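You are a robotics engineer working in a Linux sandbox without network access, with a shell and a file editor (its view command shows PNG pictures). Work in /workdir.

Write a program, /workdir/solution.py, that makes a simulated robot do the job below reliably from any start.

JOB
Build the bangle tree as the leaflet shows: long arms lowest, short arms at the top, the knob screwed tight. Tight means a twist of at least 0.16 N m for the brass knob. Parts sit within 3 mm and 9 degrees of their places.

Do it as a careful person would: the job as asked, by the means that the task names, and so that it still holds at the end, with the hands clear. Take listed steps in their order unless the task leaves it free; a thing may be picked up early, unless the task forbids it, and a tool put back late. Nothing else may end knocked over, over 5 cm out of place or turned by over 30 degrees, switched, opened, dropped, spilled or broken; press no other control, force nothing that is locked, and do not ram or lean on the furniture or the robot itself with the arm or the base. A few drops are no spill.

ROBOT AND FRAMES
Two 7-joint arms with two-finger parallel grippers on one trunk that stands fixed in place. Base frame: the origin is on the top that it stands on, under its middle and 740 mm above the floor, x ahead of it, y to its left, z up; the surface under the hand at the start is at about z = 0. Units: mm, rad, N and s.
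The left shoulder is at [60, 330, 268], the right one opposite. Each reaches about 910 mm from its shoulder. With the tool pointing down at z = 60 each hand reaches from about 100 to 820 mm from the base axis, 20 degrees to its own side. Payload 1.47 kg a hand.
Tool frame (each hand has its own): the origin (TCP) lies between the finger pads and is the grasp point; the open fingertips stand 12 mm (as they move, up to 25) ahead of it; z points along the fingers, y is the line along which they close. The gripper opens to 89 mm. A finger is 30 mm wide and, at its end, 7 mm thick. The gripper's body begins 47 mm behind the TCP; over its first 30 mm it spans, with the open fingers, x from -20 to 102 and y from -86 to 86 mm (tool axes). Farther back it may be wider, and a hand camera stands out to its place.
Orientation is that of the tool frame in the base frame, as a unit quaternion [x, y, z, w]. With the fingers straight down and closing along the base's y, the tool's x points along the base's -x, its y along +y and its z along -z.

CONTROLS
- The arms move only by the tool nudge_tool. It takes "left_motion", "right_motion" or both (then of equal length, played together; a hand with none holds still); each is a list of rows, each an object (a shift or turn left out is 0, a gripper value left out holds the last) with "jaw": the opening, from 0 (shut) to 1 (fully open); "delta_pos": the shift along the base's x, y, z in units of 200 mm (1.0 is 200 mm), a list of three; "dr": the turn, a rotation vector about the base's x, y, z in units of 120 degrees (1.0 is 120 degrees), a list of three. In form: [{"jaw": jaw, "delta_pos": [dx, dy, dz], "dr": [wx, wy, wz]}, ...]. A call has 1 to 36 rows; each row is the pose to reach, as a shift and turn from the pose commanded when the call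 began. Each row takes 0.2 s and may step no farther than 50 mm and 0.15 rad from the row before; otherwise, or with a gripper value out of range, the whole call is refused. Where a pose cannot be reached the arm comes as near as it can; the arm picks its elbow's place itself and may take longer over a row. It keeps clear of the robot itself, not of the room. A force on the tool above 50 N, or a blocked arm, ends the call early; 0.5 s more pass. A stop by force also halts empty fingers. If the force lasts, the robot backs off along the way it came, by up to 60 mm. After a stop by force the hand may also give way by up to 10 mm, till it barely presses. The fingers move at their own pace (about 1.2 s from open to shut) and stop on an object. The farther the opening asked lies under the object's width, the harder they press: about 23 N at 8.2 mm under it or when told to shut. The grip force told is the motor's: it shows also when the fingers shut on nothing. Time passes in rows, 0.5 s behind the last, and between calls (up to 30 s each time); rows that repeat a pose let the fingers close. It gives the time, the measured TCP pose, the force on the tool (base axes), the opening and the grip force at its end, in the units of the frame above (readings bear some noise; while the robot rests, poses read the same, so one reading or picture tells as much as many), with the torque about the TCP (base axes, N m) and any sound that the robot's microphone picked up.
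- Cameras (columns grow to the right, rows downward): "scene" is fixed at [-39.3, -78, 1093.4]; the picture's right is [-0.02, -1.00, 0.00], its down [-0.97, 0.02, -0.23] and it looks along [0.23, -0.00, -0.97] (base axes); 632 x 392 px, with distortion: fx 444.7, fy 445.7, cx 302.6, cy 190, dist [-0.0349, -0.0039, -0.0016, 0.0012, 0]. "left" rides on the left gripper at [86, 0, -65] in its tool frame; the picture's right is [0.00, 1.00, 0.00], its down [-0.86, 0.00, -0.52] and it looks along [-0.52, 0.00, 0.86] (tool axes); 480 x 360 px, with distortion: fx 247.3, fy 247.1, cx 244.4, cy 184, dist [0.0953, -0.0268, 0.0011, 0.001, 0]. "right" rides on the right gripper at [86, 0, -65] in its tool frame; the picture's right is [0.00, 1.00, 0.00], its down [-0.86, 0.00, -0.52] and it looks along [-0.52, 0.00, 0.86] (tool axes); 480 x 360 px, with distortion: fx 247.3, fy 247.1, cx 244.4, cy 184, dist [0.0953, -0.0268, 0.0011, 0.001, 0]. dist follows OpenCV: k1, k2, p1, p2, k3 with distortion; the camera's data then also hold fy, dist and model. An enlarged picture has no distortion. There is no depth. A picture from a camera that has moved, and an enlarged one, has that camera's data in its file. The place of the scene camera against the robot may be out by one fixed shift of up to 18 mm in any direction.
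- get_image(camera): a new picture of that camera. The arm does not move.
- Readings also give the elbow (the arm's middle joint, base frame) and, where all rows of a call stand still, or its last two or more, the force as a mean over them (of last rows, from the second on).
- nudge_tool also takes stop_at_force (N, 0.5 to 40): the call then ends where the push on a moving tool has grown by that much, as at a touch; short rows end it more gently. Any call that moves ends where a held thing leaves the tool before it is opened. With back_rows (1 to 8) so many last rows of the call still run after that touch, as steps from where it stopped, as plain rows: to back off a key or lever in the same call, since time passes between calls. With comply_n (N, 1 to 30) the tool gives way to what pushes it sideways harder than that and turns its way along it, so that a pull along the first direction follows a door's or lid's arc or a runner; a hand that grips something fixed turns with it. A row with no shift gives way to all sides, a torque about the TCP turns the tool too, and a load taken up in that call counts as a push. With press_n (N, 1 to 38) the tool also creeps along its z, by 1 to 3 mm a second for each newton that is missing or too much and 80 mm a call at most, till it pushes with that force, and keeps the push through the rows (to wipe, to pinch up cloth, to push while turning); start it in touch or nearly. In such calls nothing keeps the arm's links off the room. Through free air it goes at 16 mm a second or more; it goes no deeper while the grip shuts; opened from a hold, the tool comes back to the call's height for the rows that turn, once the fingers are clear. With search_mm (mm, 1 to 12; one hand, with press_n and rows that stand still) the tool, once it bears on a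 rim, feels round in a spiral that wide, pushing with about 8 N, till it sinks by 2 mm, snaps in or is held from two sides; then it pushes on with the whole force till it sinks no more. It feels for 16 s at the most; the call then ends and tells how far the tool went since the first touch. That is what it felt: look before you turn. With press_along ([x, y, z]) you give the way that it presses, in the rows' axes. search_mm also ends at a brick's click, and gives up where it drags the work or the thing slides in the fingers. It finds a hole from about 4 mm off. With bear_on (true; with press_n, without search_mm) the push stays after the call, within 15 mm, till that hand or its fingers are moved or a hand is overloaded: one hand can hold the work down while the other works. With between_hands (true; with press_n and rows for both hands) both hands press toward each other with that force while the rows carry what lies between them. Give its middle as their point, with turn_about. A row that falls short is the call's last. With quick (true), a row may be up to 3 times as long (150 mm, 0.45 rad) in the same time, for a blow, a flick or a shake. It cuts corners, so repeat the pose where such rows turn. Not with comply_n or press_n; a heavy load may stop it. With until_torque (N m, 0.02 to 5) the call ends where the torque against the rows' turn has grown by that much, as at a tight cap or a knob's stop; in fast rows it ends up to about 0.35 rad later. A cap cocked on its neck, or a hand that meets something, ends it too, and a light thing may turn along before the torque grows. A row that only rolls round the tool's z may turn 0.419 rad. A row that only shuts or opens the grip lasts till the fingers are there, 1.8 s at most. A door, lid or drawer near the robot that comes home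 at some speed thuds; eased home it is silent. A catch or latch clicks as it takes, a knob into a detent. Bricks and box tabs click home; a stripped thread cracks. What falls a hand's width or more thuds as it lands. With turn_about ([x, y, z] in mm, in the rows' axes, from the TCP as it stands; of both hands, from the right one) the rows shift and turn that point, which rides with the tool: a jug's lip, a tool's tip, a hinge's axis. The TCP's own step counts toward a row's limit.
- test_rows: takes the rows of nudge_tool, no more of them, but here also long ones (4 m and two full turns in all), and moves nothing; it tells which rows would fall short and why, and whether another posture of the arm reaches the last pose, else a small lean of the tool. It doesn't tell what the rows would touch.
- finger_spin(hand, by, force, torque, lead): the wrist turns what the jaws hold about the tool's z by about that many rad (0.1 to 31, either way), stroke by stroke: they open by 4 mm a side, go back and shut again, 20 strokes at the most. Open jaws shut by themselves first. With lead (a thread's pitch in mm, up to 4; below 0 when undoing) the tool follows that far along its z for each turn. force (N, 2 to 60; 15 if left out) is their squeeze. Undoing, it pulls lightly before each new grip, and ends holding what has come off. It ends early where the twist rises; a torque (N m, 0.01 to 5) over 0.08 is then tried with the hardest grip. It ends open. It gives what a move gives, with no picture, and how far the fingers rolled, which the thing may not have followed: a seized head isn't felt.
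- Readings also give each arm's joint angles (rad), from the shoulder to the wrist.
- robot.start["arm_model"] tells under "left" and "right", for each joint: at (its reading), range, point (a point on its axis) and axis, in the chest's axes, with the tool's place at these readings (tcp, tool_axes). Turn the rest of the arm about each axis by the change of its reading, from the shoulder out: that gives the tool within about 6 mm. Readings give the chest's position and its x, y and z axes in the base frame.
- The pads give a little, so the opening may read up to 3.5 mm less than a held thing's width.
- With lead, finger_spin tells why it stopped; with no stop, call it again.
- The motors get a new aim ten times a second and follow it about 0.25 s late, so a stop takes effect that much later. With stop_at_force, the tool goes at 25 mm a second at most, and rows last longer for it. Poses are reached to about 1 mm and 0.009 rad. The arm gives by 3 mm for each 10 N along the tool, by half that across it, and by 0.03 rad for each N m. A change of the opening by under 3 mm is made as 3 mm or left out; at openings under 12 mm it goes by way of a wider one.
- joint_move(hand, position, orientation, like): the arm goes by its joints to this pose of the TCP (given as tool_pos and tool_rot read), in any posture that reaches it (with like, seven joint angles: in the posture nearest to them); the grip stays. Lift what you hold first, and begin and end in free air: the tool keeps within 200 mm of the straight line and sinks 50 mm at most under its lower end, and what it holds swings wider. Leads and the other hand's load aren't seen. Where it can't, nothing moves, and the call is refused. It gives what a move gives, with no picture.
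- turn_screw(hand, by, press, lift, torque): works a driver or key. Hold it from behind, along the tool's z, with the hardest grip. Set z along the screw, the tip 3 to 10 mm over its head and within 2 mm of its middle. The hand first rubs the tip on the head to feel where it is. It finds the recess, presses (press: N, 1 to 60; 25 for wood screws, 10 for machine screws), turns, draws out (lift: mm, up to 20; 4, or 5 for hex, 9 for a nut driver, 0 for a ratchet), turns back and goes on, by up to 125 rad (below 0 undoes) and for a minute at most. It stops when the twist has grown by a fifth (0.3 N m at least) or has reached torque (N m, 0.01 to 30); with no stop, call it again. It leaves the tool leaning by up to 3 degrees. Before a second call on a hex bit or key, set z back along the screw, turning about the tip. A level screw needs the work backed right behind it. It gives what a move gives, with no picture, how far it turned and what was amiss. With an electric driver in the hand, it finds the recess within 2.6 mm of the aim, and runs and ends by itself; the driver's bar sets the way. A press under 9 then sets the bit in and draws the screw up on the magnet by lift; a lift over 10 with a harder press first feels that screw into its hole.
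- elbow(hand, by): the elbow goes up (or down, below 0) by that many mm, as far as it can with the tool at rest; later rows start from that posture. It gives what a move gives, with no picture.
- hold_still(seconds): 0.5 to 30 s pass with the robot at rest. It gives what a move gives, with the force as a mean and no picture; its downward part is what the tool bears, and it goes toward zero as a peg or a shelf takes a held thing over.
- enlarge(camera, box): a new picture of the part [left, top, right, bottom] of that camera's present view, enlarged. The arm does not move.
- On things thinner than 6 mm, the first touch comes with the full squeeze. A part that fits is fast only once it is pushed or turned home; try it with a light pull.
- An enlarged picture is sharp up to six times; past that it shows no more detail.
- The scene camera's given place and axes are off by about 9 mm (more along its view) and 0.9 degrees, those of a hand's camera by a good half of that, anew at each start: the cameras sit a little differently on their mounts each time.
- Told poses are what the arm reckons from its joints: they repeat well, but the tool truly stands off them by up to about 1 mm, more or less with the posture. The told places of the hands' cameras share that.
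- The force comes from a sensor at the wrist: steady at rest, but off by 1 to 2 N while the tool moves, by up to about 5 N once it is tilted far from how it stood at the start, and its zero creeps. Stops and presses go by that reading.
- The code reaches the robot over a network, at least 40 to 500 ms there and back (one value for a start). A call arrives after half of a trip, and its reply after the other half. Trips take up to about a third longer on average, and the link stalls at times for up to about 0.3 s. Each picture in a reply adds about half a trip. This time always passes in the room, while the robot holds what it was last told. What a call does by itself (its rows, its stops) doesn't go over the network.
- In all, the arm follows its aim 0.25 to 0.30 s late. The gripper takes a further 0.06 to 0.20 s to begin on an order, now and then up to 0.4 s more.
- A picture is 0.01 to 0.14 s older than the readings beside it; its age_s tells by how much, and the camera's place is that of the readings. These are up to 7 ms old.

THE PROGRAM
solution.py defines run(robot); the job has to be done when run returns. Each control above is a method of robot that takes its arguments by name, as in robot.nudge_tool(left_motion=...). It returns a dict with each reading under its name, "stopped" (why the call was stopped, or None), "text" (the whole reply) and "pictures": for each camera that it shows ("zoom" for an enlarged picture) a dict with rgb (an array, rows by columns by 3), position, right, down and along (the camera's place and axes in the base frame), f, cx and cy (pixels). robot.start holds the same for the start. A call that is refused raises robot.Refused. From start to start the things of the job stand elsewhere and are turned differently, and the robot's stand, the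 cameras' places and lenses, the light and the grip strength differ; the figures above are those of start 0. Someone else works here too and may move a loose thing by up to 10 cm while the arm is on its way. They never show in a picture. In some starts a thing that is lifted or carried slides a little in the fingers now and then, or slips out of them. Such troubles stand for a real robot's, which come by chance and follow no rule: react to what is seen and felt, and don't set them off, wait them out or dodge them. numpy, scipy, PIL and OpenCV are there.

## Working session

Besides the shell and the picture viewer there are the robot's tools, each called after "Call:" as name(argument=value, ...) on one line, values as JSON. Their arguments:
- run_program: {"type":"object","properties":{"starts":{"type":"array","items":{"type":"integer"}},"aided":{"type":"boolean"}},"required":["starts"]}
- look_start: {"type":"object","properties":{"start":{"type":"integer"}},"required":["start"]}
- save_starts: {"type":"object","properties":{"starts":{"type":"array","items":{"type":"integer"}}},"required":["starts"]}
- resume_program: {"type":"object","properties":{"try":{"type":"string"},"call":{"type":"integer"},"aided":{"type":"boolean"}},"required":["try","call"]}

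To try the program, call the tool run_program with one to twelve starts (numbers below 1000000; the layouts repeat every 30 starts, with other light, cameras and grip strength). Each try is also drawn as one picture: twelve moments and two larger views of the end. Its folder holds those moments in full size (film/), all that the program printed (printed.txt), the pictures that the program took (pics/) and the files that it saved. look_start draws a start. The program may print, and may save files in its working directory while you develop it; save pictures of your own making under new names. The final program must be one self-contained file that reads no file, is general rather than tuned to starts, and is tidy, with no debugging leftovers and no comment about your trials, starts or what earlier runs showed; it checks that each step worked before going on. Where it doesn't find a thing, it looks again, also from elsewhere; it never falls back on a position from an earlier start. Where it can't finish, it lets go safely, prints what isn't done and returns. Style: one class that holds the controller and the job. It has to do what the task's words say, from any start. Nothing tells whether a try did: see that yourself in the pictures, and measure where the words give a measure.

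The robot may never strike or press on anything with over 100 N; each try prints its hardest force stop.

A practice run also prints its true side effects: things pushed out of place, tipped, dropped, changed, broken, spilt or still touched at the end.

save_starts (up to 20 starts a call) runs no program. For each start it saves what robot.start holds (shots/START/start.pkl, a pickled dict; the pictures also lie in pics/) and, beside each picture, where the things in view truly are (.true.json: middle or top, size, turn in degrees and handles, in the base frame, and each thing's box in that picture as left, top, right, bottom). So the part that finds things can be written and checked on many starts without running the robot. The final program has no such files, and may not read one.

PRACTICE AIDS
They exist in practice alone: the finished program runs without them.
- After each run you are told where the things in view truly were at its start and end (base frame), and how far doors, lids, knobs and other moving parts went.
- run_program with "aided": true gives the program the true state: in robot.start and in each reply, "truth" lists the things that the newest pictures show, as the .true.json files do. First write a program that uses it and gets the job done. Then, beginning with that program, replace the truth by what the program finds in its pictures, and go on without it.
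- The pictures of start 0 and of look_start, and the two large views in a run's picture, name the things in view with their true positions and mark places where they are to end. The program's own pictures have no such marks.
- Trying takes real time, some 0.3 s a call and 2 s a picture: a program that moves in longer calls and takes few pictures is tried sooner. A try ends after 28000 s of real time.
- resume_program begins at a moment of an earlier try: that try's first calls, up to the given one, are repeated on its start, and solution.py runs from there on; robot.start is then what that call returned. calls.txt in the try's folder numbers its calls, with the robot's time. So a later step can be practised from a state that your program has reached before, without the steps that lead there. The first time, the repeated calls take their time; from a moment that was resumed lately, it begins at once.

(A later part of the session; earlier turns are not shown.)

```bash
cd /workdir; wc -l dev/src/*.py dev/*.py; cat dev/src/g_job.py | sed -n 1,420p
```

```text
   59 dev/src/a_geometry.py
  101 dev/src/b_shapes.py
  141 dev/src/c_fit.py
  184 dev/src/d_find.py
   75 dev/src/e_paths.py
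  139 dev/src/f_room.py
  483 dev/src/g_job.py
   62 dev/ba.py
   58 dev/base.py
    9 dev/ed.py
   11 dev/job_probe.py
   29 dev/lay.py
   43 dev/lib.py
   13 dev/mont.py
   51 dev/old_kinematics.py
   31 dev/p1.py
   41 dev/probe_head.py
   19 dev/rect.py
   16 dev/t1.py
   12 dev/t2.py
   23 dev/t3.py
   21 dev/t4.py
   23 dev/t5.py
   14 dev/t6.py
    9 dev/t7.py
   19 dev/t8.py
    7 dev/t9.py
   10 dev/tile.py
    7 dev/truth.py
   13 dev/v.py
  109 dev/wrap.py
 1832 total
# ------------------------------------------------------------------ the job

# Each step of the leaflet: the part, the height of its underside, and its turn against the post.
STEPS = [("dish", 16, 0), ("pale hub", 56, 0), *[("long arm", 60, 0)] * 4, ("spool", 78, 0),
         ("dark hub", 110, 45), *[("medium arm", 114, 45)] * 4, ("spool", 132, 0),
         ("pale hub", 164, 0), *[("short arm", 168, 0)] * 4, ("knob", 186, 0)]
POST_TOP, SLOT_RADIUS, SLOT_DEPTH = 196.0, 11.4, 18.0
FULL_OPENING, GRASP_ROOM, RELEASE_ROOM = 89.0, 14.0, 9.0
# Where the hands survey the table from: radius, bearing, height and twist about the arm's base, and lean.
STATIONS = {"left": [(400, 10, 380, -60, -25), (420, -25, 380, 40, -25), *[(440, -50, 330, turn, 0) for turn in (110, 0, -110)],
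                     (380, -66, 380, -20, -25)],
            "right": [(380, -75, 380, 0, -25), (400, -40, 380, 70, -25), (400, 0, 380, -60, -25),
                      *[(380, 35, 330, turn, 0) for turn in (-110, 0, 110)], (340, 60, 380, 10, -25)]}
ROBOT = [drum(22, 0, 1100), drum(58, 0, 16), *[carry(pose((*base, 0)), drum(64, 0, 330)) for base in BASES.values()]]
CROWDING = dict(zip((0, *MARGINS), (100, 6, 2.5, 0.8, 0)))


def grasps(kind):
    """Poses of the tool on a part, in the part's axes, each with a cost for being less than ideal."""
    about = KINDS[kind]
    if about.length:
        places = [(place - about.length / 2, (place - 36) / 30) for place in range(36, about.length - 5, 10)]
        yaws, leans = (0, 180), (0, 12, 24, -15, -30)
    else:
        places = [(0, 0)]
        yaws = range(0, 360, 90 if kind == "foot" else 15)
        leans = (0,) if kind == "knob" else (0, 15, 24, 32, 40, -20)
    for (place, cost), yaw, lean in product(places, yaws, leans):
        tip = tool_pose((place, 0, about.floor + 15.5 * abs(np.sin(np.radians(lean)))), yaw, lean)
        yield tip @ pose((0, 0, -tip_lead(about.width))), cost + abs(lean) / 30


class TreeBuilder:
    """Drives the robot through the leaflet. A step that goes wrong raises RuntimeError and is tried again."""

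    def __init__(self, robot):
        self.robot, self.reply = robot, robot.start
        self.lenses = {hand: robot.start["pictures"][hand] for hand in BASES}
        self.mounts = {hand: np.eye(4) for hand in BASES}
        self.hand = "left"
        self.offsets = {hand: np.eye(4) for hand in BASES}
        self.aims, self.trust = {}, 0
        self.foot, self.load = None, None
        self.loose, self.built = [], []
        self.room, self.table = stamp(ROBOT), None

    # -------------------------------------------------------------- moving

    def call(self, control, **arguments):
        self.reply = getattr(self.robot, control)(**arguments)

    def tool(self):
        """The working tool's pose, in agreement with the told pose of its camera."""
        result = pose(self.reply[self.hand + "_tool_pos"])
        result[:3, :3] = Rotation.from_quat(self.reply[self.hand + "_tool_rot"]).as_matrix()
        return result @ self.offsets[self.hand]

    def aim(self):
        return self.aims.get(self.hand, self.tool())

    def opening(self):
        return self.reply[self.hand + "_opening"]

    def set_jaws(self, opening):
        self.call("nudge_tool", **{self.hand + "_motion": [{"jaw": min(opening / FULL_OPENING, 1.0)}]})

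    def play(self, poses, **options):
        """Takes the tool through the poses, one a row. True if nothing stopped it.

        Rows count from the commanded pose, which the joints follow in coarse steps. So it is kept track of,
        and after a stop found again as a running mean of the poses reached.
        """
        for first in range(0, len(poses), 36):
            rows = poses[first:first + 36]
            self.call("nudge_tool", **{self.hand + "_motion": as_rows(self.aim(), rows)}, **options)
            lost = self.reply["stopped"] or gap(rows[-1], self.tool())[0] > 4
            self.trust = 1 if lost else min(self.trust + 1, 10)
            self.aims[self.hand] = between(rows[-1], self.tool(), 1 / self.trust)
            if self.reply["stopped"]:
                return False
        return True

    def follow(self, *legs):
        """Takes the tool along paths through free air, slowing down between them."""
        poses = [self.aim()]
        for leg in legs:
            poses += paced([poses[-1], *leg], 40)
        if not self.play(poses[1:]):
            raise RuntimeError(f"the {self.hand} hand was stopped: {self.reply['stopped']}")
        if gap(self.tool(), poses[-1])[0] > 4:
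            raise RuntimeError(f"the {self.hand} hand fell short")

    def rise(self, distance):
        self.follow([shifted(self.aim(), distance * UP)])

    def route(self, start, goal, points, heights):
        """A way from start to goal over everything; near the camera's pole it turns only ahead of it."""
        for detours in product((0, 130), repeat=2):
            stops = [start, shifted(start, (detours[0], 0, 0)), shifted(goal, (detours[1], 0, 0)), goal]
            legs = [swing(BASES[self.hand], a, b) for a, b in zip(stops[:-1], stops[1:]) if a is stops[1] or gap(a, b)[0] > 1]
            path = arch([start, *sum(legs, [])], points, heights)
            if max(tool[2, 3] for tool in path) < 600:
                return path[:1], path[1:], [goal]
        raise RuntimeError("there is no way past the camera's pole")

    def travel(self, goal):
        points = tool_skin(round(self.opening()))
        if self.load:
            points = np.r_[points, carry(self.load.grip, part_skin(self.load.kind))]
        self.follow(*self.route(self.aim(), goal, points, self.obstacles()[-1]))

    def in_reach(self, stops):
        """Whether the working arm can go through these poses."""
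        path = [self.tool()]
        for stop in stops:
            path += swing(BASES[self.hand], path[-1], stop)[::-12][::-1]
        rows = as_rows(self.tool(), path[1:37])
        return "fall short" not in self.robot.test_rows(**{self.hand + "_motion": rows})["text"]

    def station(self, radius, bearing, height, twist, lean=0.0):
        return tool_pose(carry(pose((*BASES[self.hand], height), bearing), (radius, 0, 0)), bearing + twist, lean)

    def park(self):
        """Takes the working arm to its own side, elbow up."""
        side = 1 if self.hand == "right" else -1
        goal = self.station(330, -95 * side, 400, 0)
        if self.tool()[2, 3] < 390:
            self.play(paced([self.tool(), shifted(self.tool(), (400 - self.tool()[2, 3]) * UP)], 40))
        self.call("joint_move", hand=self.hand, position=goal[:3, 3].tolist(),
                  orientation=Rotation.from_matrix(goal[:3, :3]).as_quat().tolist(), like=[-1.66, -0.05, 0, 1.8, 0, 1.4, 0])
        self.aims[self.hand] = goal @ self.offsets[self.hand]

    def use(self, hand):
        if hand != self.hand:
            self.park()
            self.hand = hand

    # -------------------------------------------------------------- looking

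    def look(self, corners=None):
        """A picture from the working hand, enlarged round these points if any are given."""
        self.call("hold_still", seconds=0.5)
        lens = self.lenses[self.hand]
        size = np.array(lens["rgb"].shape[1::-1], float)
        middle, half = size / 2, size / 2
        if corners is not None:
            camera = Record(frame=self.tool() @ CAMERA @ self.mounts[self.hand], f=lens["f"], centre=(lens["cx"], lens["cy"]))
            pixels = project(camera, corners)[0].clip(0, size)
            half = half * np.clip(max((np.ptp(pixels, axis=0) + 30) / size), 1 / 6, 1)
            middle = np.clip((pixels.min(0) + pixels.max(0)) / 2, half, size - half)
        picture = self.robot.enlarge(camera=self.hand, box=np.r_[middle - half, middle + half].tolist())["pictures"]["zoom"]
        told = pose(picture["position"])
        told[:3, :3] = Rotation.from_matrix(np.c_[picture["right"], picture["down"], picture["along"]]).as_matrix()
        drift = inv(self.tool()) @ told @ inv(CAMERA)
        self.aims[self.hand], self.offsets[self.hand] = self.aim() @ drift, self.offsets[self.hand] @ drift
        fingers = [faces(body) for body in finger_bodies(self.opening())]
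        return Record(rgb=picture["rgb"], f=picture["f"], centre=np.array([picture["cx"], picture["cy"]]), hand=self.hand,
                      frame=told @ self.mounts[self.hand], fields={}, blockers=[(fingers, self.tool())])

    def survey(self):
        """Finds the parts and the obstacles, and how the cameras sit on the hands."""
        views = []
        for hand in BASES:
            self.use(hand)
            self.set_jaws(14)
            for station in STATIONS[hand]:
                self.travel(self.station(*station))
                views.append(self.look())
        parts = merge([seen for view in views for seen in spot(view, KINDS)])
        for _ in range(3):
            for hand, correction in calibrate(views, parts).items():
                self.mounts[hand] = self.mounts[hand] @ correction
                for view in views:
                    view.frame = view.frame @ correction if view.hand == hand else view.frame
        for part in parts:
            sightings = [recognise(view, part.kind, [part.frame], 14) for view in views]
            part.frame = levelled(max(filter(None, sightings), key=lambda seen: seen.merit, default=part).frame)
        room, self.table = map_room(views, parts)
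        self.room = np.maximum(self.room, room)
        self.loose = [part for part in parts if part.kind != "foot"]
        self.foot = next(part for part in parts if part.kind == "foot")

    def forget(self, part):
        self.loose = [other for other in self.loose if other is not part]

    def placed(self, part):
        """The pose of a part that is on the tree."""
        return self.foot.frame @ part.seat

    def obstacles(self, without=None):
        standing = [(part.kind, part.frame) for part in (self.foot, *self.loose) if part and part is not without]
        standing += [(part.kind, self.placed(part)) for part in self.built]
        bodies = [carry(frame, piece) for kind, frame in standing for piece in KINDS[kind].shape.pieces]
        return grown(np.maximum(self.room, stamp(bodies)))

    def tree_blockers(self, without=None):
        return [(KINDS[part.kind].shape.bodies, self.placed(part)) for part in self.built if part is not without]

    def look_down_on(self, place, distance, slant=0.0, across=None):
        """Points the camera at a place, at about that slant and best across the given direction."""
        maps, options = self.obstacles(), []
        for yaw, lean in product(range(0, 360, 20), (-31, -18, -5, 8)):
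            tool = tool_pose((0, 0, 0), yaw, lean)
            tool = shifted(tool, place - carry(tool @ CAMERA, (0, 0, distance)))
            cost = strain(self.hand, tool) + abs(lean + 31 - slant) / 12 + gap(self.tool(), tool)[1] / 3
            cost += 0 if across is None else 4 * (tool[:3, 1] @ np.cross(across, UP)) ** 4
            options.append((cost + CROWDING[clearance(maps, carry(tool, tool_skin(round(self.opening()))))], tool))
        for cost, tool in sorted(options, key=lambda option: option[0])[:8]:
            if cost < 100 and self.in_reach([tool]):
                return self.travel(tool)
        raise RuntimeError("no pose gives a view from above")

    def measure_foot(self):
        """Measures the foot from above, and the turn of its bare post."""
        foot, model = self.foot, KINDS["foot"].shape
        self.look_down_on(carry(foot.frame, (0, 0, 130)), 230)
        view = self.look(carry(foot.frame, drum(95, 0, 20)))
        frame, _ = search(view, model, [foot.frame], 12)
        close = self.look(carry(frame, drum(8, 170, POST_TOP)))
        frame, _ = search(close, model, [frame @ pose(yaw=turn) for turn in range(-45, 45, 5)], 2)
        seen = fit([view, close], model, frame, (5, 5, 0.1, 0.001, 0.001, 0.1))
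        if seen.share < 0.5:
            raise RuntimeError("the foot isn't where it was")
        foot.frame = levelled(seen.frame)

    def inspect_tree(self):
        """Looks at the tree from aside, and notes where the foot stands. Returns the picture."""
        foot, model, newest = self.foot, KINDS["foot"].shape, self.placed(self.built[-1])
        across = newest[:3, 0] if KINDS[self.built[-1].kind].length else None
        self.look_down_on(carry(foot.frame, (0, 0, 60 + newest[2, 3] / 2)), 230, 39, across)
        view = self.look(carry(foot.frame, np.r_[drum(80, 0, 16), drum(115, 60, 90), ring(75, POST_TOP)]))
        frame, _ = search(view, model, [foot.frame], 6, blockers=self.tree_blockers())
        seen = fit([view], model, frame, (3, 3, 0.7, 0.001, 0.001, 0.002), blockers=self.tree_blockers())
        if seen.share < 0.5:
            raise RuntimeError("the foot isn't where it was")
        foot.frame = levelled(seen.frame)
        view.frame = foot.frame @ inv(seen.frame) @ view.frame
        return view

    def views_around(self, place):
        """Pictures from ever farther round a place, then from all over the table."""
        for distance in (330, 460):
            self.look_down_on(place, distance)
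            yield self.look()
        for hand in sorted(BASES, key=lambda hand: hand != self.hand):
            self.use(hand)
            for station in STATIONS[hand]:
                self.travel(self.station(*station))
                yield self.look()

    def find(self, kind, place):
        """Looks for a part that is missing from those known."""
        self.set_jaws(14)
        for view in self.views_around(place):
            view.blockers += self.tree_blockers()
            for seen in sorted(spot(view, [kind]), key=lambda seen: -seen.merit):
                if all(gap(seen.frame, part.frame)[0] > 16 for part in self.loose):
                    return self.loose.append(seen)
        raise RuntimeError(f"a {kind} is nowhere to be seen")

    def check_seat(self, view, part):
        """Whether the picture shows the part in its place on the tree; notes how a hub is turned."""
        blockers = self.tree_blockers(part) + [(KINDS["foot"].shape.bodies, self.foot.frame)]
        about, frame = KINDS[part.kind], self.placed(part)
        guesses = [frame]
        if about.length:
            rim = (29 - SLOT_RADIUS - about.length / 2, 0, 0)
            guesses = [frame @ pose(rim, pitch=droop) @ inv(pose(rim)) for droop in range(0, 13)]
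        guess, _ = search(view, about.shape, guesses, 1, blockers=blockers)
        seen = fit([view], about.shape, guess, (1, 1, 1, 0.01, 0.02, 0.05), blockers=blockers)
        if "hub" in part.kind:
            part.seat = inv(self.foot.frame) @ pose((*seen.frame[:2, 3], frame[2, 3]), heading(seen.frame[:, 0]))
        inner_end = (-about.length / 2, 0, 0)
        return seen.share > 0.5 and norm(carry(frame, inner_end) - carry(seen.frame, inner_end)) < 2.5

    # -------------------------------------------------------------- planning

    def hub(self):
        return [part for part in self.built if "hub" in part.kind][-1]

    def seats(self, kind, height, turn):
        """The poses in the foot's axes that the part may take."""
        if not KINDS[kind].length:
            return [pose((0, 0, height), turn + yaw) for yaw in range(0, 360, 90 if "hub" in kind else 15)]
        slots = [self.slot(kind, yaw) for yaw in range(0, 360, 90)]
        return [slot for slot in slots if all(gap(slot, part.seat)[0] > 20 for part in self.built)]

    def slot(self, kind, yaw):
        return self.hub().seat @ pose(yaw=yaw) @ pose((SLOT_RADIUS + KINDS[kind].length / 2, 0, 22 - SLOT_DEPTH))

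    def plans(self, parts, goals):
        """Ways to bring one of the parts to one of the goals, the best first."""
        found = []
        for part in parts:
            maps, width = self.obstacles(part), KINDS[part.kind].width
            costs = {}

            def cost_at(tool, room):
                key = (room, np.round(tool, 2).tobytes())
                if key not in costs:
                    crowding = CROWDING[clearance(maps, carry(tool, tool_skin(round(width + room))))]
                    costs[key] = np.array([crowding + strain(hand, tool) for hand in BASES])
                return costs[key]

            for grasp, cost in grasps(part.kind):
                taking = cost + cost_at(part.frame @ grasp, GRASP_ROOM)
                for goal in goals if taking.min() < 100 else ():
                    for hand, total in zip(BASES, taking + cost_at(goal @ grasp, RELEASE_ROOM)):
                        total += 1.5 * (hand != self.hand) + gap(part.frame, goal)[1] / 10
                        found.append(Record(cost=total, hand=hand, part=part, grasp=grasp, goal=goal))
        return sorted((plan for plan in found if plan.cost < 100), key=lambda plan: plan.cost)

    def choose(self, parts, goals):
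        """The best plan that the arms can carry out."""
        failed = []
        for plan in self.plans(parts, goals):
            take, give = plan.part.frame @ plan.grasp, plan.goal @ plan.grasp
            if any(hand == plan.hand and far < 15 and angle < 0.3 for hand, bad in failed
                   for far, angle in (gap(bad, take), gap(bad, give))):
                continue
            self.use(plan.hand)
            over = shifted(take, 100 * UP)
            if not self.in_reach([over, take]):
                failed.append((plan.hand, take))
            elif not self.in_reach([over, take, over, shifted(give, (POST_TOP + 20 - plan.goal[2, 3]) * UP), give]):
                failed.append((plan.hand, give))
            else:
                return plan
            if len(failed) > 15:
                break
        raise RuntimeError(f"no way found to take the {parts[0].kind} to its place")

    # -------------------------------------------------------------- handling

    def lower(self, goal, force, stride=5.0):
        """Goes straight to the goal, feeling for a touch. True if there was none."""
        start = self.aim()
        count = int(gap(start, goal)[0] / stride) + 1
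        return self.play([between(start, goal, (i + 1) / count) for i in range(count)], stop_at_force=force)

    def measure(self, part):
        """Measures a loose part from where the hand is. True if it lies about as it was thought to."""
        about = KINDS[part.kind]
        view = self.look(carry(part.frame, about.shape.corners * (1.2, 1.2, 1)))
        turns = (0, 180, -4, 176, 4, 184) if about.length else about.turns
        frame, _ = search(view, about.shape, [levelled(part.frame) @ pose(yaw=turn) for turn in turns], 6)
        seen = fit([view], about.shape, frame, (5, 5, 1, 0.001, 0.001, 0.1))
        if seen.share < 0.55:
            self.forget(part)
            raise RuntimeError(f"the {part.kind} isn't where it was")
        turn = heading((inv(part.frame) @ seen.frame)[:, 0])
        turn = turn if about.length else wrap(turn, 90) * ("hub" in part.kind)
        before, part.frame = part.frame, pose(seen.frame[:3, 3], heading(part.frame[:, 0]) + turn)
        return gap(before, part.frame)[0] < 4 and abs(turn) < 6

    def take(self, plan):
        part, width = plan.part, KINDS[plan.part.kind].width
        self.set_jaws(width + GRASP_ROOM)
        self.travel(shifted(part.frame @ plan.grasp, 55 * UP))
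        if not self.measure(part):
            return False
        goal = levelled(part.frame) @ plan.grasp
        self.follow([shifted(goal, 35 * UP)])
        if not self.lower(goal, 6):
            self.rise(50)
            raise RuntimeError(f"the fingers met something at the {part.kind}")
        self.set_jaws(0)
        if abs(self.opening() - width) > 3.5:
            self.set_jaws(width + GRASP_ROOM)
            self.rise(50)
            raise RuntimeError(f"the fingers missed the {part.kind}")
        part.grip = inv(self.tool()) @ part.frame
        self.forget(part)
        self.load = part
        return True

    def measure_load(self, view):
        """Measures how the held part sits in the fingers."""
        part, about = self.load, KINDS[self.load.kind]
        held = self.tool() @ part.grip
        spread = (0.05, 2, 0.05, 0.002, 0.001, 0.01) if about.length else (2, 2, 1, 0.03, 0.03, 0.05)
        seen = fit([view], about.shape, held, spread, blockers=[(KINDS["foot"].shape.bodies, self.foot.frame)], width=2)
        if seen.share < 0.5:
            raise RuntimeError(f"the {part.kind} has shifted in the fingers")
        if not about.length and "hub" not in part.kind:
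            seen.frame = seen.frame @ pose(yaw=-heading((inv(held) @ seen.frame)[:, 0]))
        part.grip = inv(self.tool()) @ seen.frame

    def sight(self, seat):
        """Measures the held part and its seat on the tree in one picture. Returns the tool's pose at the seat."""
        part, model = self.load, KINDS[self.load.kind].shape
        in_slot = bool(KINDS[part.kind].length)
        target = self.placed(self.hub()) if in_slot else self.foot.frame
        target_model = KINDS[self.hub().kind if in_slot else "foot"].shape
        focus = target_model.corners if in_slot else drum(10, POST_TOP - 70, POST_TOP)
        view = self.look(np.r_[carry(self.tool() @ part.grip, model.corners), carry(target, focus)])
        self.measure_load(view)
        blockers = self.tree_blockers(self.hub() if in_slot else None) + [(model.bodies, self.tool() @ part.grip)]
        blockers += [(KINDS["foot"].shape.bodies, self.foot.frame)] * in_slot
        found = fit([view], target_model, target, (1, 1, 1, 0.001, 0.001, 0.01 if in_slot else 0.005), blockers=blockers)
        return found.frame @ inv(target) @ self.foot.frame @ seat @ inv(part.grip)

    def insert(self, seat):
        """Lowers the held part over the post or into its slot. Returns how far short of its seat it stopped."""
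        part = self.load
        aim = self.foot.frame @ seat @ inv(part.grip)
        if KINDS[part.kind].length:
            depth = SLOT_DEPTH
            self.travel(shifted(aim, (depth + 26) * UP + aim[:3, 1] * 50))
            aim = self.sight(seat)
            self.follow([shifted(aim, (depth + 20) * UP)], [shifted(aim, (depth + 3) * UP)])
        else:
            depth = POST_TOP - seat[2, 3]
            self.travel(shifted(aim, (depth + 12) * UP))
            for height in (depth + 7, depth + 3):
                aim = self.sight(seat)
                self.follow([shifted(aim, height * UP)])
        for height, stride in ((max(depth - 20, 3), 1.2), (3, 5), (-1, 1)):
            if not self.lower(shifted(aim, height * UP), 4, stride):
                break
```

```bash
cd /workdir; sed -n 420,500p dev/src/g_job.py; cat dev/src/a_geometry.py dev/src/b_shapes.py dev/src/c_fit.py
```

```text
                break
        return self.tool()[2, 3] - aim[2, 3]

    def release(self):
        self.set_jaws(KINDS[self.load.kind].width + RELEASE_ROOM)
        self.load = None
        self.rise(30)

    def add(self, kind, height, turn):
        """Does one step of the leaflet."""
        while sum(part.kind == kind for part in self.loose + self.built) < KINDS[kind].count:
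            self.find(kind, self.tool()[:3, 3] * (1, 1, 0))
        while True:
            goals = [self.foot.frame @ seat for seat in self.seats(kind, height, turn)]
            plan = self.choose([part for part in self.loose if part.kind == kind], goals)
            if self.take(plan):
                break
        part = plan.part
        part.seat = inv(self.foot.frame) @ plan.goal
        short = self.insert(part.seat)
        if kind == "knob":
            self.call("finger_spin", hand=self.hand, by=31, force=20, torque=0.22, lead=1.0)
        elif short > 2.5:
            raise RuntimeError(f"the {kind} stuck {short:.0f} mm short of its seat")
        self.release()
        self.built.append(part)
        view = self.inspect_tree()
        if KINDS[kind].length:
            self.check_seat(view, self.hub())
        if not self.check_seat(view, part):
            raise RuntimeError(f"the {kind} isn't in its place")

    def recover(self):
        """Gets the hand empty and free after a setback."""
        part = self.load
        if part and abs(self.opening() - KINDS[part.kind].width) < 3.5:
            goal = part.frame @ inv(part.grip)
            self.travel(shifted(goal, 10 * UP))
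            self.lower(shifted(goal, -2 * UP), 4, 1.5)
            self.release()
            self.loose.append(part)
        self.load = None

    def insist(self, action, *arguments):
        for _ in range(5):
            try:
                return action(*arguments)
            except RuntimeError as setback:
                print("Setback:", setback)
                self.recover()
        raise RuntimeError("too many setbacks")

    def build(self):
        self.park()
        self.hand = "right"
        self.survey()
        self.measure_foot()
        for step in STEPS:
            self.insist(self.add, *step)
        self.park()


def run(robot):
    TreeBuilder(robot).build()
"""Builds the bangle tree: dish, three hubs with four arms each, two spools and the knob.

Poses are 4 x 4 matrices in the base frame (mm). Parts are found by colour, then measured by
laying edge models of them over enlarged pictures from the hand cameras.
"""
from functools import lru_cache
from itertools import product
from types import SimpleNamespace as Record

import cv2
import numpy as np
from numpy.linalg import inv, norm
from scipy.optimize import least_squares
from scipy.spatial import ConvexHull
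from scipy.spatial.transform import Rotation

UP = np.array([0.0, 0.0, 1.0])


# ------------------------------------------------------------------ poses

def pose(place=(0, 0, 0), yaw=0.0, pitch=0.0, roll=0.0):
    """A pose from a place and turns in degrees about z, then the new y, then the new x."""
    result = np.eye(4)
    result[:3, :3] = Rotation.from_euler("ZYX", [yaw, pitch, roll], degrees=True).as_matrix()
    result[:3, 3] = place
    return result


def from_vector(vector):
    """A pose from a shift and a rotation vector."""
    result = np.eye(4)
    result[:3, :3] = cv2.Rodrigues(np.array(vector[3:], float))[0]
    result[:3, 3] = vector[:3]
    return result


def to_vector(frame):
    return np.r_[frame[:3, 3], Rotation.from_matrix(frame[:3, :3]).as_rotvec()]


def carry(frame, points):
    return np.asarray(points, float) @ frame[:3, :3].T + frame[:3, 3]


def shifted(frame, shift):
    result = frame.copy()
    result[:3, 3] += shift
    return result


def heading(vector):
    return np.degrees(np.arctan2(vector[1], vector[0]))


def wrap(angle, period=360.0):
    return (angle + period / 2) % period - period / 2


# ------------------------------------------------------------------ shapes

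def box(xs, ys, zs):
    return np.array(list(product(xs, ys, zs)), float)


def ring(radius, z, count=24, start=0.0, end=360.0):
    angles = np.radians(np.linspace(start, end, count + 1))
    return np.c_[radius * np.cos(angles), radius * np.sin(angles), np.full(count + 1, float(z))]


def drum(radius, low, high):
    return np.r_[ring(radius, low), ring(radius, high)]


def square(half, z):
    return np.array([[half, half, z], [-half, half, z], [-half, -half, z], [half, -half, z], [half, half, z]])


def faces(corners):
    """The planes (outward normal, offset) that bound the convex body with these corners."""
    return np.unique(ConvexHull(corners).equations.round(6), axis=0)


def shape(lines, bodies, tubes=(), spacing=1.25):
    """An edge model: polylines, convex bodies that hide them, and tubes (radius, low, high) for outlines."""
    points, tangents = [], []
    for line in lines:
        line = np.array(line, float)
        for a, b in zip(line[:-1], line[1:]):
            count = max(1, round(norm(b - a) / spacing))
            points += [a + (b - a) * (i + 0.5) / count for i in range(count)]
            tangents += [(b - a) / norm(b - a)] * count
    return Record(points=np.array(points), tangents=np.array(tangents), tubes=tubes, spacing=spacing,
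                  pieces=bodies, bodies=[faces(body) for body in bodies], corners=np.vstack(bodies))


def arm_shape(length, head=7.25, half=8.0, bar=4.0, top=17.9, foot=1.8, knee=15.35, hook_x=8.7, hook_z=27.9,
              tip_x=-0.1, tip_z=26.0, toe_x=2.65, toe_z=4.3):
    """An arm along x with its head at the low end and its hook up."""
    a, b, e = -length / 2, -length / 2 + head, length / 2
    lines = [[(a, -half, top), (a, half, top)], [(a, -half, foot), (a, half, foot)],
             [(e - knee, -bar, top), (e - knee, bar, top)], [(e - toe_x, -bar, toe_z), (e - toe_x, bar, toe_z)]]
    for side in (-1, 1):
        w, n = side * half, side * bar
        lines += [[(a, w, z), (b, w, z), (b, n, z), (e - knee, n, z)] for z in (foot, top)]
        lines += [[(x, w, foot), (x, w, top)] for x in (a, b)]
        lines += [[(e - knee, n, top), (e - hook_x, n, hook_z)], [(e - hook_x + 2, n, 28.5), (e - 2, n, 28.5)],
                  [(e - tip_x, n, tip_z), (e - toe_x, n, toe_z), (e - knee, n, foot)]]
    hook = [(e - x, y, z) for y in (-bar, bar) for x, z in
            ((knee, foot), (knee, top), (hook_x, hook_z), (2, 28.5), (tip_x, tip_z), (toe_x, toe_z))]
    return shape(lines, [box((a, b), (-half, half), (foot, top)), box((a, e - knee), (-bar, bar), (foot, top)),
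                         np.array(hook)])


def hub_shape(hole_turn, rim=29.0, top=22.0, hole=4.8, inner=11.1, outer=18.9, half=8.3, neck=4.3, floor=4.0):
    """A hub with T-slots along x and y and a square hole."""
    lip, gap = np.sqrt(rim ** 2 - neck ** 2), np.degrees(np.arcsin(neck / rim))
    side = [(lip, neck, top), (outer, neck, top), (outer, half, top), (inner, half, top)]
    slot = side + [(x, -y, z) for x, y, z in side[::-1]]
    slot += [(lip, -neck, floor), (lip, neck, floor), (lip, neck, top)]
    lines = [carry(pose(yaw=hole_turn), square(hole, top)), ring(rim, 0, 96)]
    for turn in range(0, 360, 90):
        lines += [carry(pose(yaw=turn), slot), ring(rim, top, 30, turn + gap, turn + 90 - gap)]
    return shape(lines, [drum(rim - 0.35, 0, top)], [(rim, 0, top)])


def spool_shape(rim=24.0, top=32.0, flange=4.5, waist=13.1, hole=7.0):
    lines = [ring(rim, z, 96) for z in (0, flange, top - flange, top)] + [ring(hole, top, 48)]
    tubes = [(rim, 0, flange), (rim, top - flange, top), (waist, flange, top - flange)]
    return shape(lines, [drum(*tube) for tube in tubes], tubes)


def dish_shape(rim=56.0, inside=51.8, edge=13.0, boss=15.8, top=40.0, hole=7.0, low=0.2, brim=39.5):
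    lines = [ring(rim, low, 128), ring(rim, edge, 128), ring(inside, edge, 128), ring(boss, brim, 64), ring(hole, top, 48)]
    tubes = [(rim, low, edge), (boss, edge, brim)]
    return shape(lines, [drum(*tube) for tube in tubes], tubes, spacing=2.0)


def knob_shape(rim=23.0, flange=3.9, body=14.55, shoulder=19.8, crown=11.0, top=27.0):
    lines = [ring(rim, 0, 96), ring(rim, flange, 96), ring(body, flange, 64), ring(body, shoulder, 64)]
    tubes = [(rim, 0, flange), (body, flange, shoulder)]
    return shape(lines, [drum(*tubes[0]), np.r_[drum(*tubes[1]), ring(crown, top)]], tubes)


def post_shape(low=16.0, half=4.45, shoulder=181.9, stud=3.0, stud_low=186.0, stud_high=194.5, tip=2.07, top=196.0):
    """The square post with its threaded stud, from the height `low` up."""
    lines = [[corner, corner + UP * (shoulder - low)] for corner in square(half, low)[:4]]
    lines += [square(half, shoulder), ring(tip, top, 12)]
    bodies = [np.r_[square(half, low), square(half, shoulder), square(stud, stud_low - 1)], drum(stud, shoulder, stud_high)]
    return shape(lines, bodies, [(stud, stud_low, stud_high)])


def foot_shape(rim=74.68, top=15.7, low=3.1, **post):
    post = post_shape(**post)
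    disc = shape([ring(rim, top, 160), ring(rim, low, 160)], [drum(rim, low, top)], spacing=3.0)
    return Record(points=np.r_[disc.points, post.points], tangents=np.r_[disc.tangents, post.tangents],
                  tubes=post.tubes, spacing=post.spacing, bodies=disc.bodies + post.bodies, pieces=disc.pieces + post.pieces,
                  corners=np.r_[disc.corners, post.corners])


# ------------------------------------------------------------------ measuring in pictures

def project(view, points):
    """Pixels of base-frame points, and their distance along the view."""
    local = (points - view.frame[:3, 3]) @ view.frame[:3, :3]
    depth = np.maximum(local[..., 2], 1e-3)
    return local[..., :2] / depth[..., None] * view.f + view.centre, depth


def on_plane(view, pixels, height):
    """Where the rays through these pixels meet the level plane at that height."""
    flat = (np.asarray(pixels, float) - view.centre) / view.f
    rays = np.concatenate([flat, np.ones_like(flat[..., :1])], -1) @ view.frame[:3, :3].T
    eye = view.frame[:3, 3]
    return eye + rays * ((height - eye[2]) / np.minimum(rays[..., 2:], -1e-3))


def lookup(image, pixels):
    pixels = pixels.astype(np.float32)
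    return cv2.remap(image, pixels[..., 0], pixels[..., 1], cv2.INTER_LINEAR, borderMode=cv2.BORDER_CONSTANT)


def edge_field(view, blur):
    """Per pixel the colour gradient in doubled-angle form, and its square; with the level of mere grain."""
    if blur not in view.fields:
        smooth = cv2.GaussianBlur(np.log(view.rgb.astype(np.float32) + 12), (0, 0), blur)
        gx, gy = (cv2.Sobel(smooth, -1, dx, 1 - dx, ksize=1) * blur / 2 for dx in (1, 0))
        xx, yy, xy = (gx * gx).sum(2), (gy * gy).sum(2), (gx * gy).sum(2)
        grain = min(5 * np.percentile(xx + yy, 40), 4e-4) + 4e-5
        view.fields[blur] = np.dstack([xx - yy, 2 * xy, xx + yy]), grain
    return view.fields[blur]


def hidden(points, eye, bodies, margin):
    """Which points have one of the convex bodies, grown by margin, between them and the eye."""
    result = np.zeros(len(points), bool)
    for planes in bodies:
        outside = points @ planes[:, :3].T + planes[:, 3] - margin
        rate = (eye - points) @ planes[:, :3].T
        crossing = -outside / np.where(np.abs(rate) < 1e-9, 1e-9, rate)
        enter = np.where(rate < -1e-9, crossing, 0).max(1)
        leave = np.where(rate >= -1e-9, crossing, 1).min(1)
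        result |= np.maximum(enter, 0) < np.minimum(leave, 1)
    return result


def visible_edges(view, model, frame, blockers=(), whole=False):
    """The model's edge points that the view shows (base frame), and their normals in the picture."""
    eye = carry(inv(frame), view.frame[:3, 3])
    points, tangents = [model.points], [model.tangents]
    for radius, low, high in model.tubes:
        if norm(eye[:2]) > radius + 1:
            heights = np.arange(low + model.spacing / 2, high, model.spacing)
            for side in (-1, 1):
                angle = np.arctan2(eye[1], eye[0]) + side * np.arccos(radius / norm(eye[:2]))
                points.append(radius * np.array([np.cos(angle), np.sin(angle), 0]) + heights[:, None] * UP)
                tangents.append(np.tile(UP, (len(heights), 1)))
    points, tangents = np.vstack(points), np.vstack(tangents)
    grazing = eye - 0.1 * norm(eye) * UP
    keep = ~hidden(points, eye, model.bodies, -0.15) & ~hidden(points, grazing, model.bodies, -0.15)
    points, tangents = carry(frame, points[keep]), tangents[keep] @ frame[:3, :3].T
    pixels, depth = project(view, points)
    along = project(view, points + 0.1 * tangents)[0] - pixels
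    length = norm(along, axis=1)
    keep = (length * depth > 0.035 * view.f) & (depth > 20)
    if not whole:
        keep &= ((pixels > 3) & (pixels < np.array(view.rgb.shape[1::-1]) - 4)).all(1)
        for bodies, place in [*view.blockers, *blockers]:
            back = inv(place)
            keep[keep] = ~hidden(carry(back, points[keep]), carry(back, view.frame[:3, 3]), bodies, 0.6)
    return points[keep], along[keep, ::-1] * (1, -1) / length[keep, None]


def doubled(normals):
    return np.c_[normals[:, 0] ** 2 - normals[:, 1] ** 2, 2 * normals[:, 0] * normals[:, 1]]


def search(view, model, frames, reach, axes=((1, 0, 0), (0, 1, 0)), blockers=()):
    """The best of these poses, each also shifted by up to `reach` along two axes, and its score."""
    pixel = project(view, frames[0][:3, 3])[1] / view.f
    step = max(pixel, reach / 12)
    field, grain = edge_field(view, max(0.8, round(0.7 * step / pixel)))
    field = field[..., :2] / (field[..., 2:] + 2 * grain)
    ticks = np.arange(-int(reach / step), int(reach / step) + 1) * step
    shifts = np.array(list(product(ticks, ticks))) @ np.array(axes, float)
    best = (frames[0], -1.0)
    for frame in frames:
        points, normals = visible_edges(view, model, frame, blockers)
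        if len(points) > 10:
            every = len(points) // 150 + 1
            seen = lookup(field, project(view, points[::every] + shifts[:, None])[0])
            scores = np.einsum("spc,pc->s", seen, doubled(normals[::every])) / (seen.shape[1] + 5)
            if scores.max() > best[1]:
                best = (shifted(frame, shifts[scores.argmax()]), scores.max())
    return best


def edge_offsets(view, points, normals, width):
    """For each point the offset in pixels to the likeliest edge along its normal, and a weight for it."""
    field, grain = edge_field(view, 0.8)
    ticks = np.arange(-np.ceil(2.5 * width) - 1, np.ceil(2.5 * width) + 1.5, 0.5)
    seen = lookup(field, project(view, points)[0][:, None] + ticks[:, None] * normals[:, None])
    across = np.einsum("psc,pc->ps", seen[..., :2], doubled(normals))
    across = cv2.GaussianBlur(np.sqrt(np.maximum(across, 0)), (5, 1), 1.0)
    before, here, after = across[:, :-2], across[:, 1:-1], across[:, 2:]
    is_edge = (here > before) & (here >= after) & (here ** 2 > 0.5 * seen[:, 1:-1, 2])
    offsets = ticks[1:-1] + 0.25 * (after - before) / np.maximum(2 * here - before - after, 1e-9)
    weights = np.where(is_edge, here ** 2 / (here ** 2 + grain) * np.exp(-0.5 * (offsets / width) ** 2), 0)
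    pick = np.arange(len(points)), (weights * here ** 0.3).argmax(1)
    return np.where(weights[pick] > 0, offsets[pick], 0), weights[pick]


def fit(views, model, frame, spread, prior=None, blockers=(), width=1.5):
    """Lays the model's edges on those of the pictures, from up to about `width` mm off.

    `spread` gives the standard deviations (mm, rad; the model's axes) about the prior pose. The result
    holds the pose, the share of the edges that was found, their number and the pose's information matrix.
    """
    prior = frame if prior is None else prior
    stiffness = np.diag(1 / np.array(spread, float) ** 2)
    for width in np.geomspace(width, 0.1, 9):
        information, pull, found = np.zeros((6, 6)), np.zeros(6), []
        for view in views:
            points, normals = visible_edges(view, model, frame, blockers)
            if len(points) < 6:
                continue
            pixels, depth = project(view, points)
            pixel = depth.mean() / view.f
            offsets, weights = edge_offsets(view, points, normals, max(width / pixel, 0.9))
            sight = np.c_[normals, -((pixels - view.centre) * normals).sum(1) / view.f] * (view.f / depth[:, None])
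            sight = sight @ view.frame[:3, :3].T @ frame[:3, :3]
            slopes = np.c_[sight, np.cross(carry(inv(frame), points), sight)]
            scale = 0.15 / max(0.3, 0.07 / pixel, 0.3 * width / pixel) ** 2
            information += scale * (slopes.T * weights) @ slopes
            pull += scale * slopes.T @ (weights * offsets)
            found += list((weights > 0.2) & (np.abs(offsets) < max(1.0, 0.2 / pixel)))
        error = to_vector(inv(prior) @ frame)
        frame = frame @ from_vector(np.linalg.solve(information + stiffness, pull - stiffness @ error))
    return Record(frame=frame, share=np.mean(found) if found else 0.0, count=int(np.sum(found)), information=information)
```

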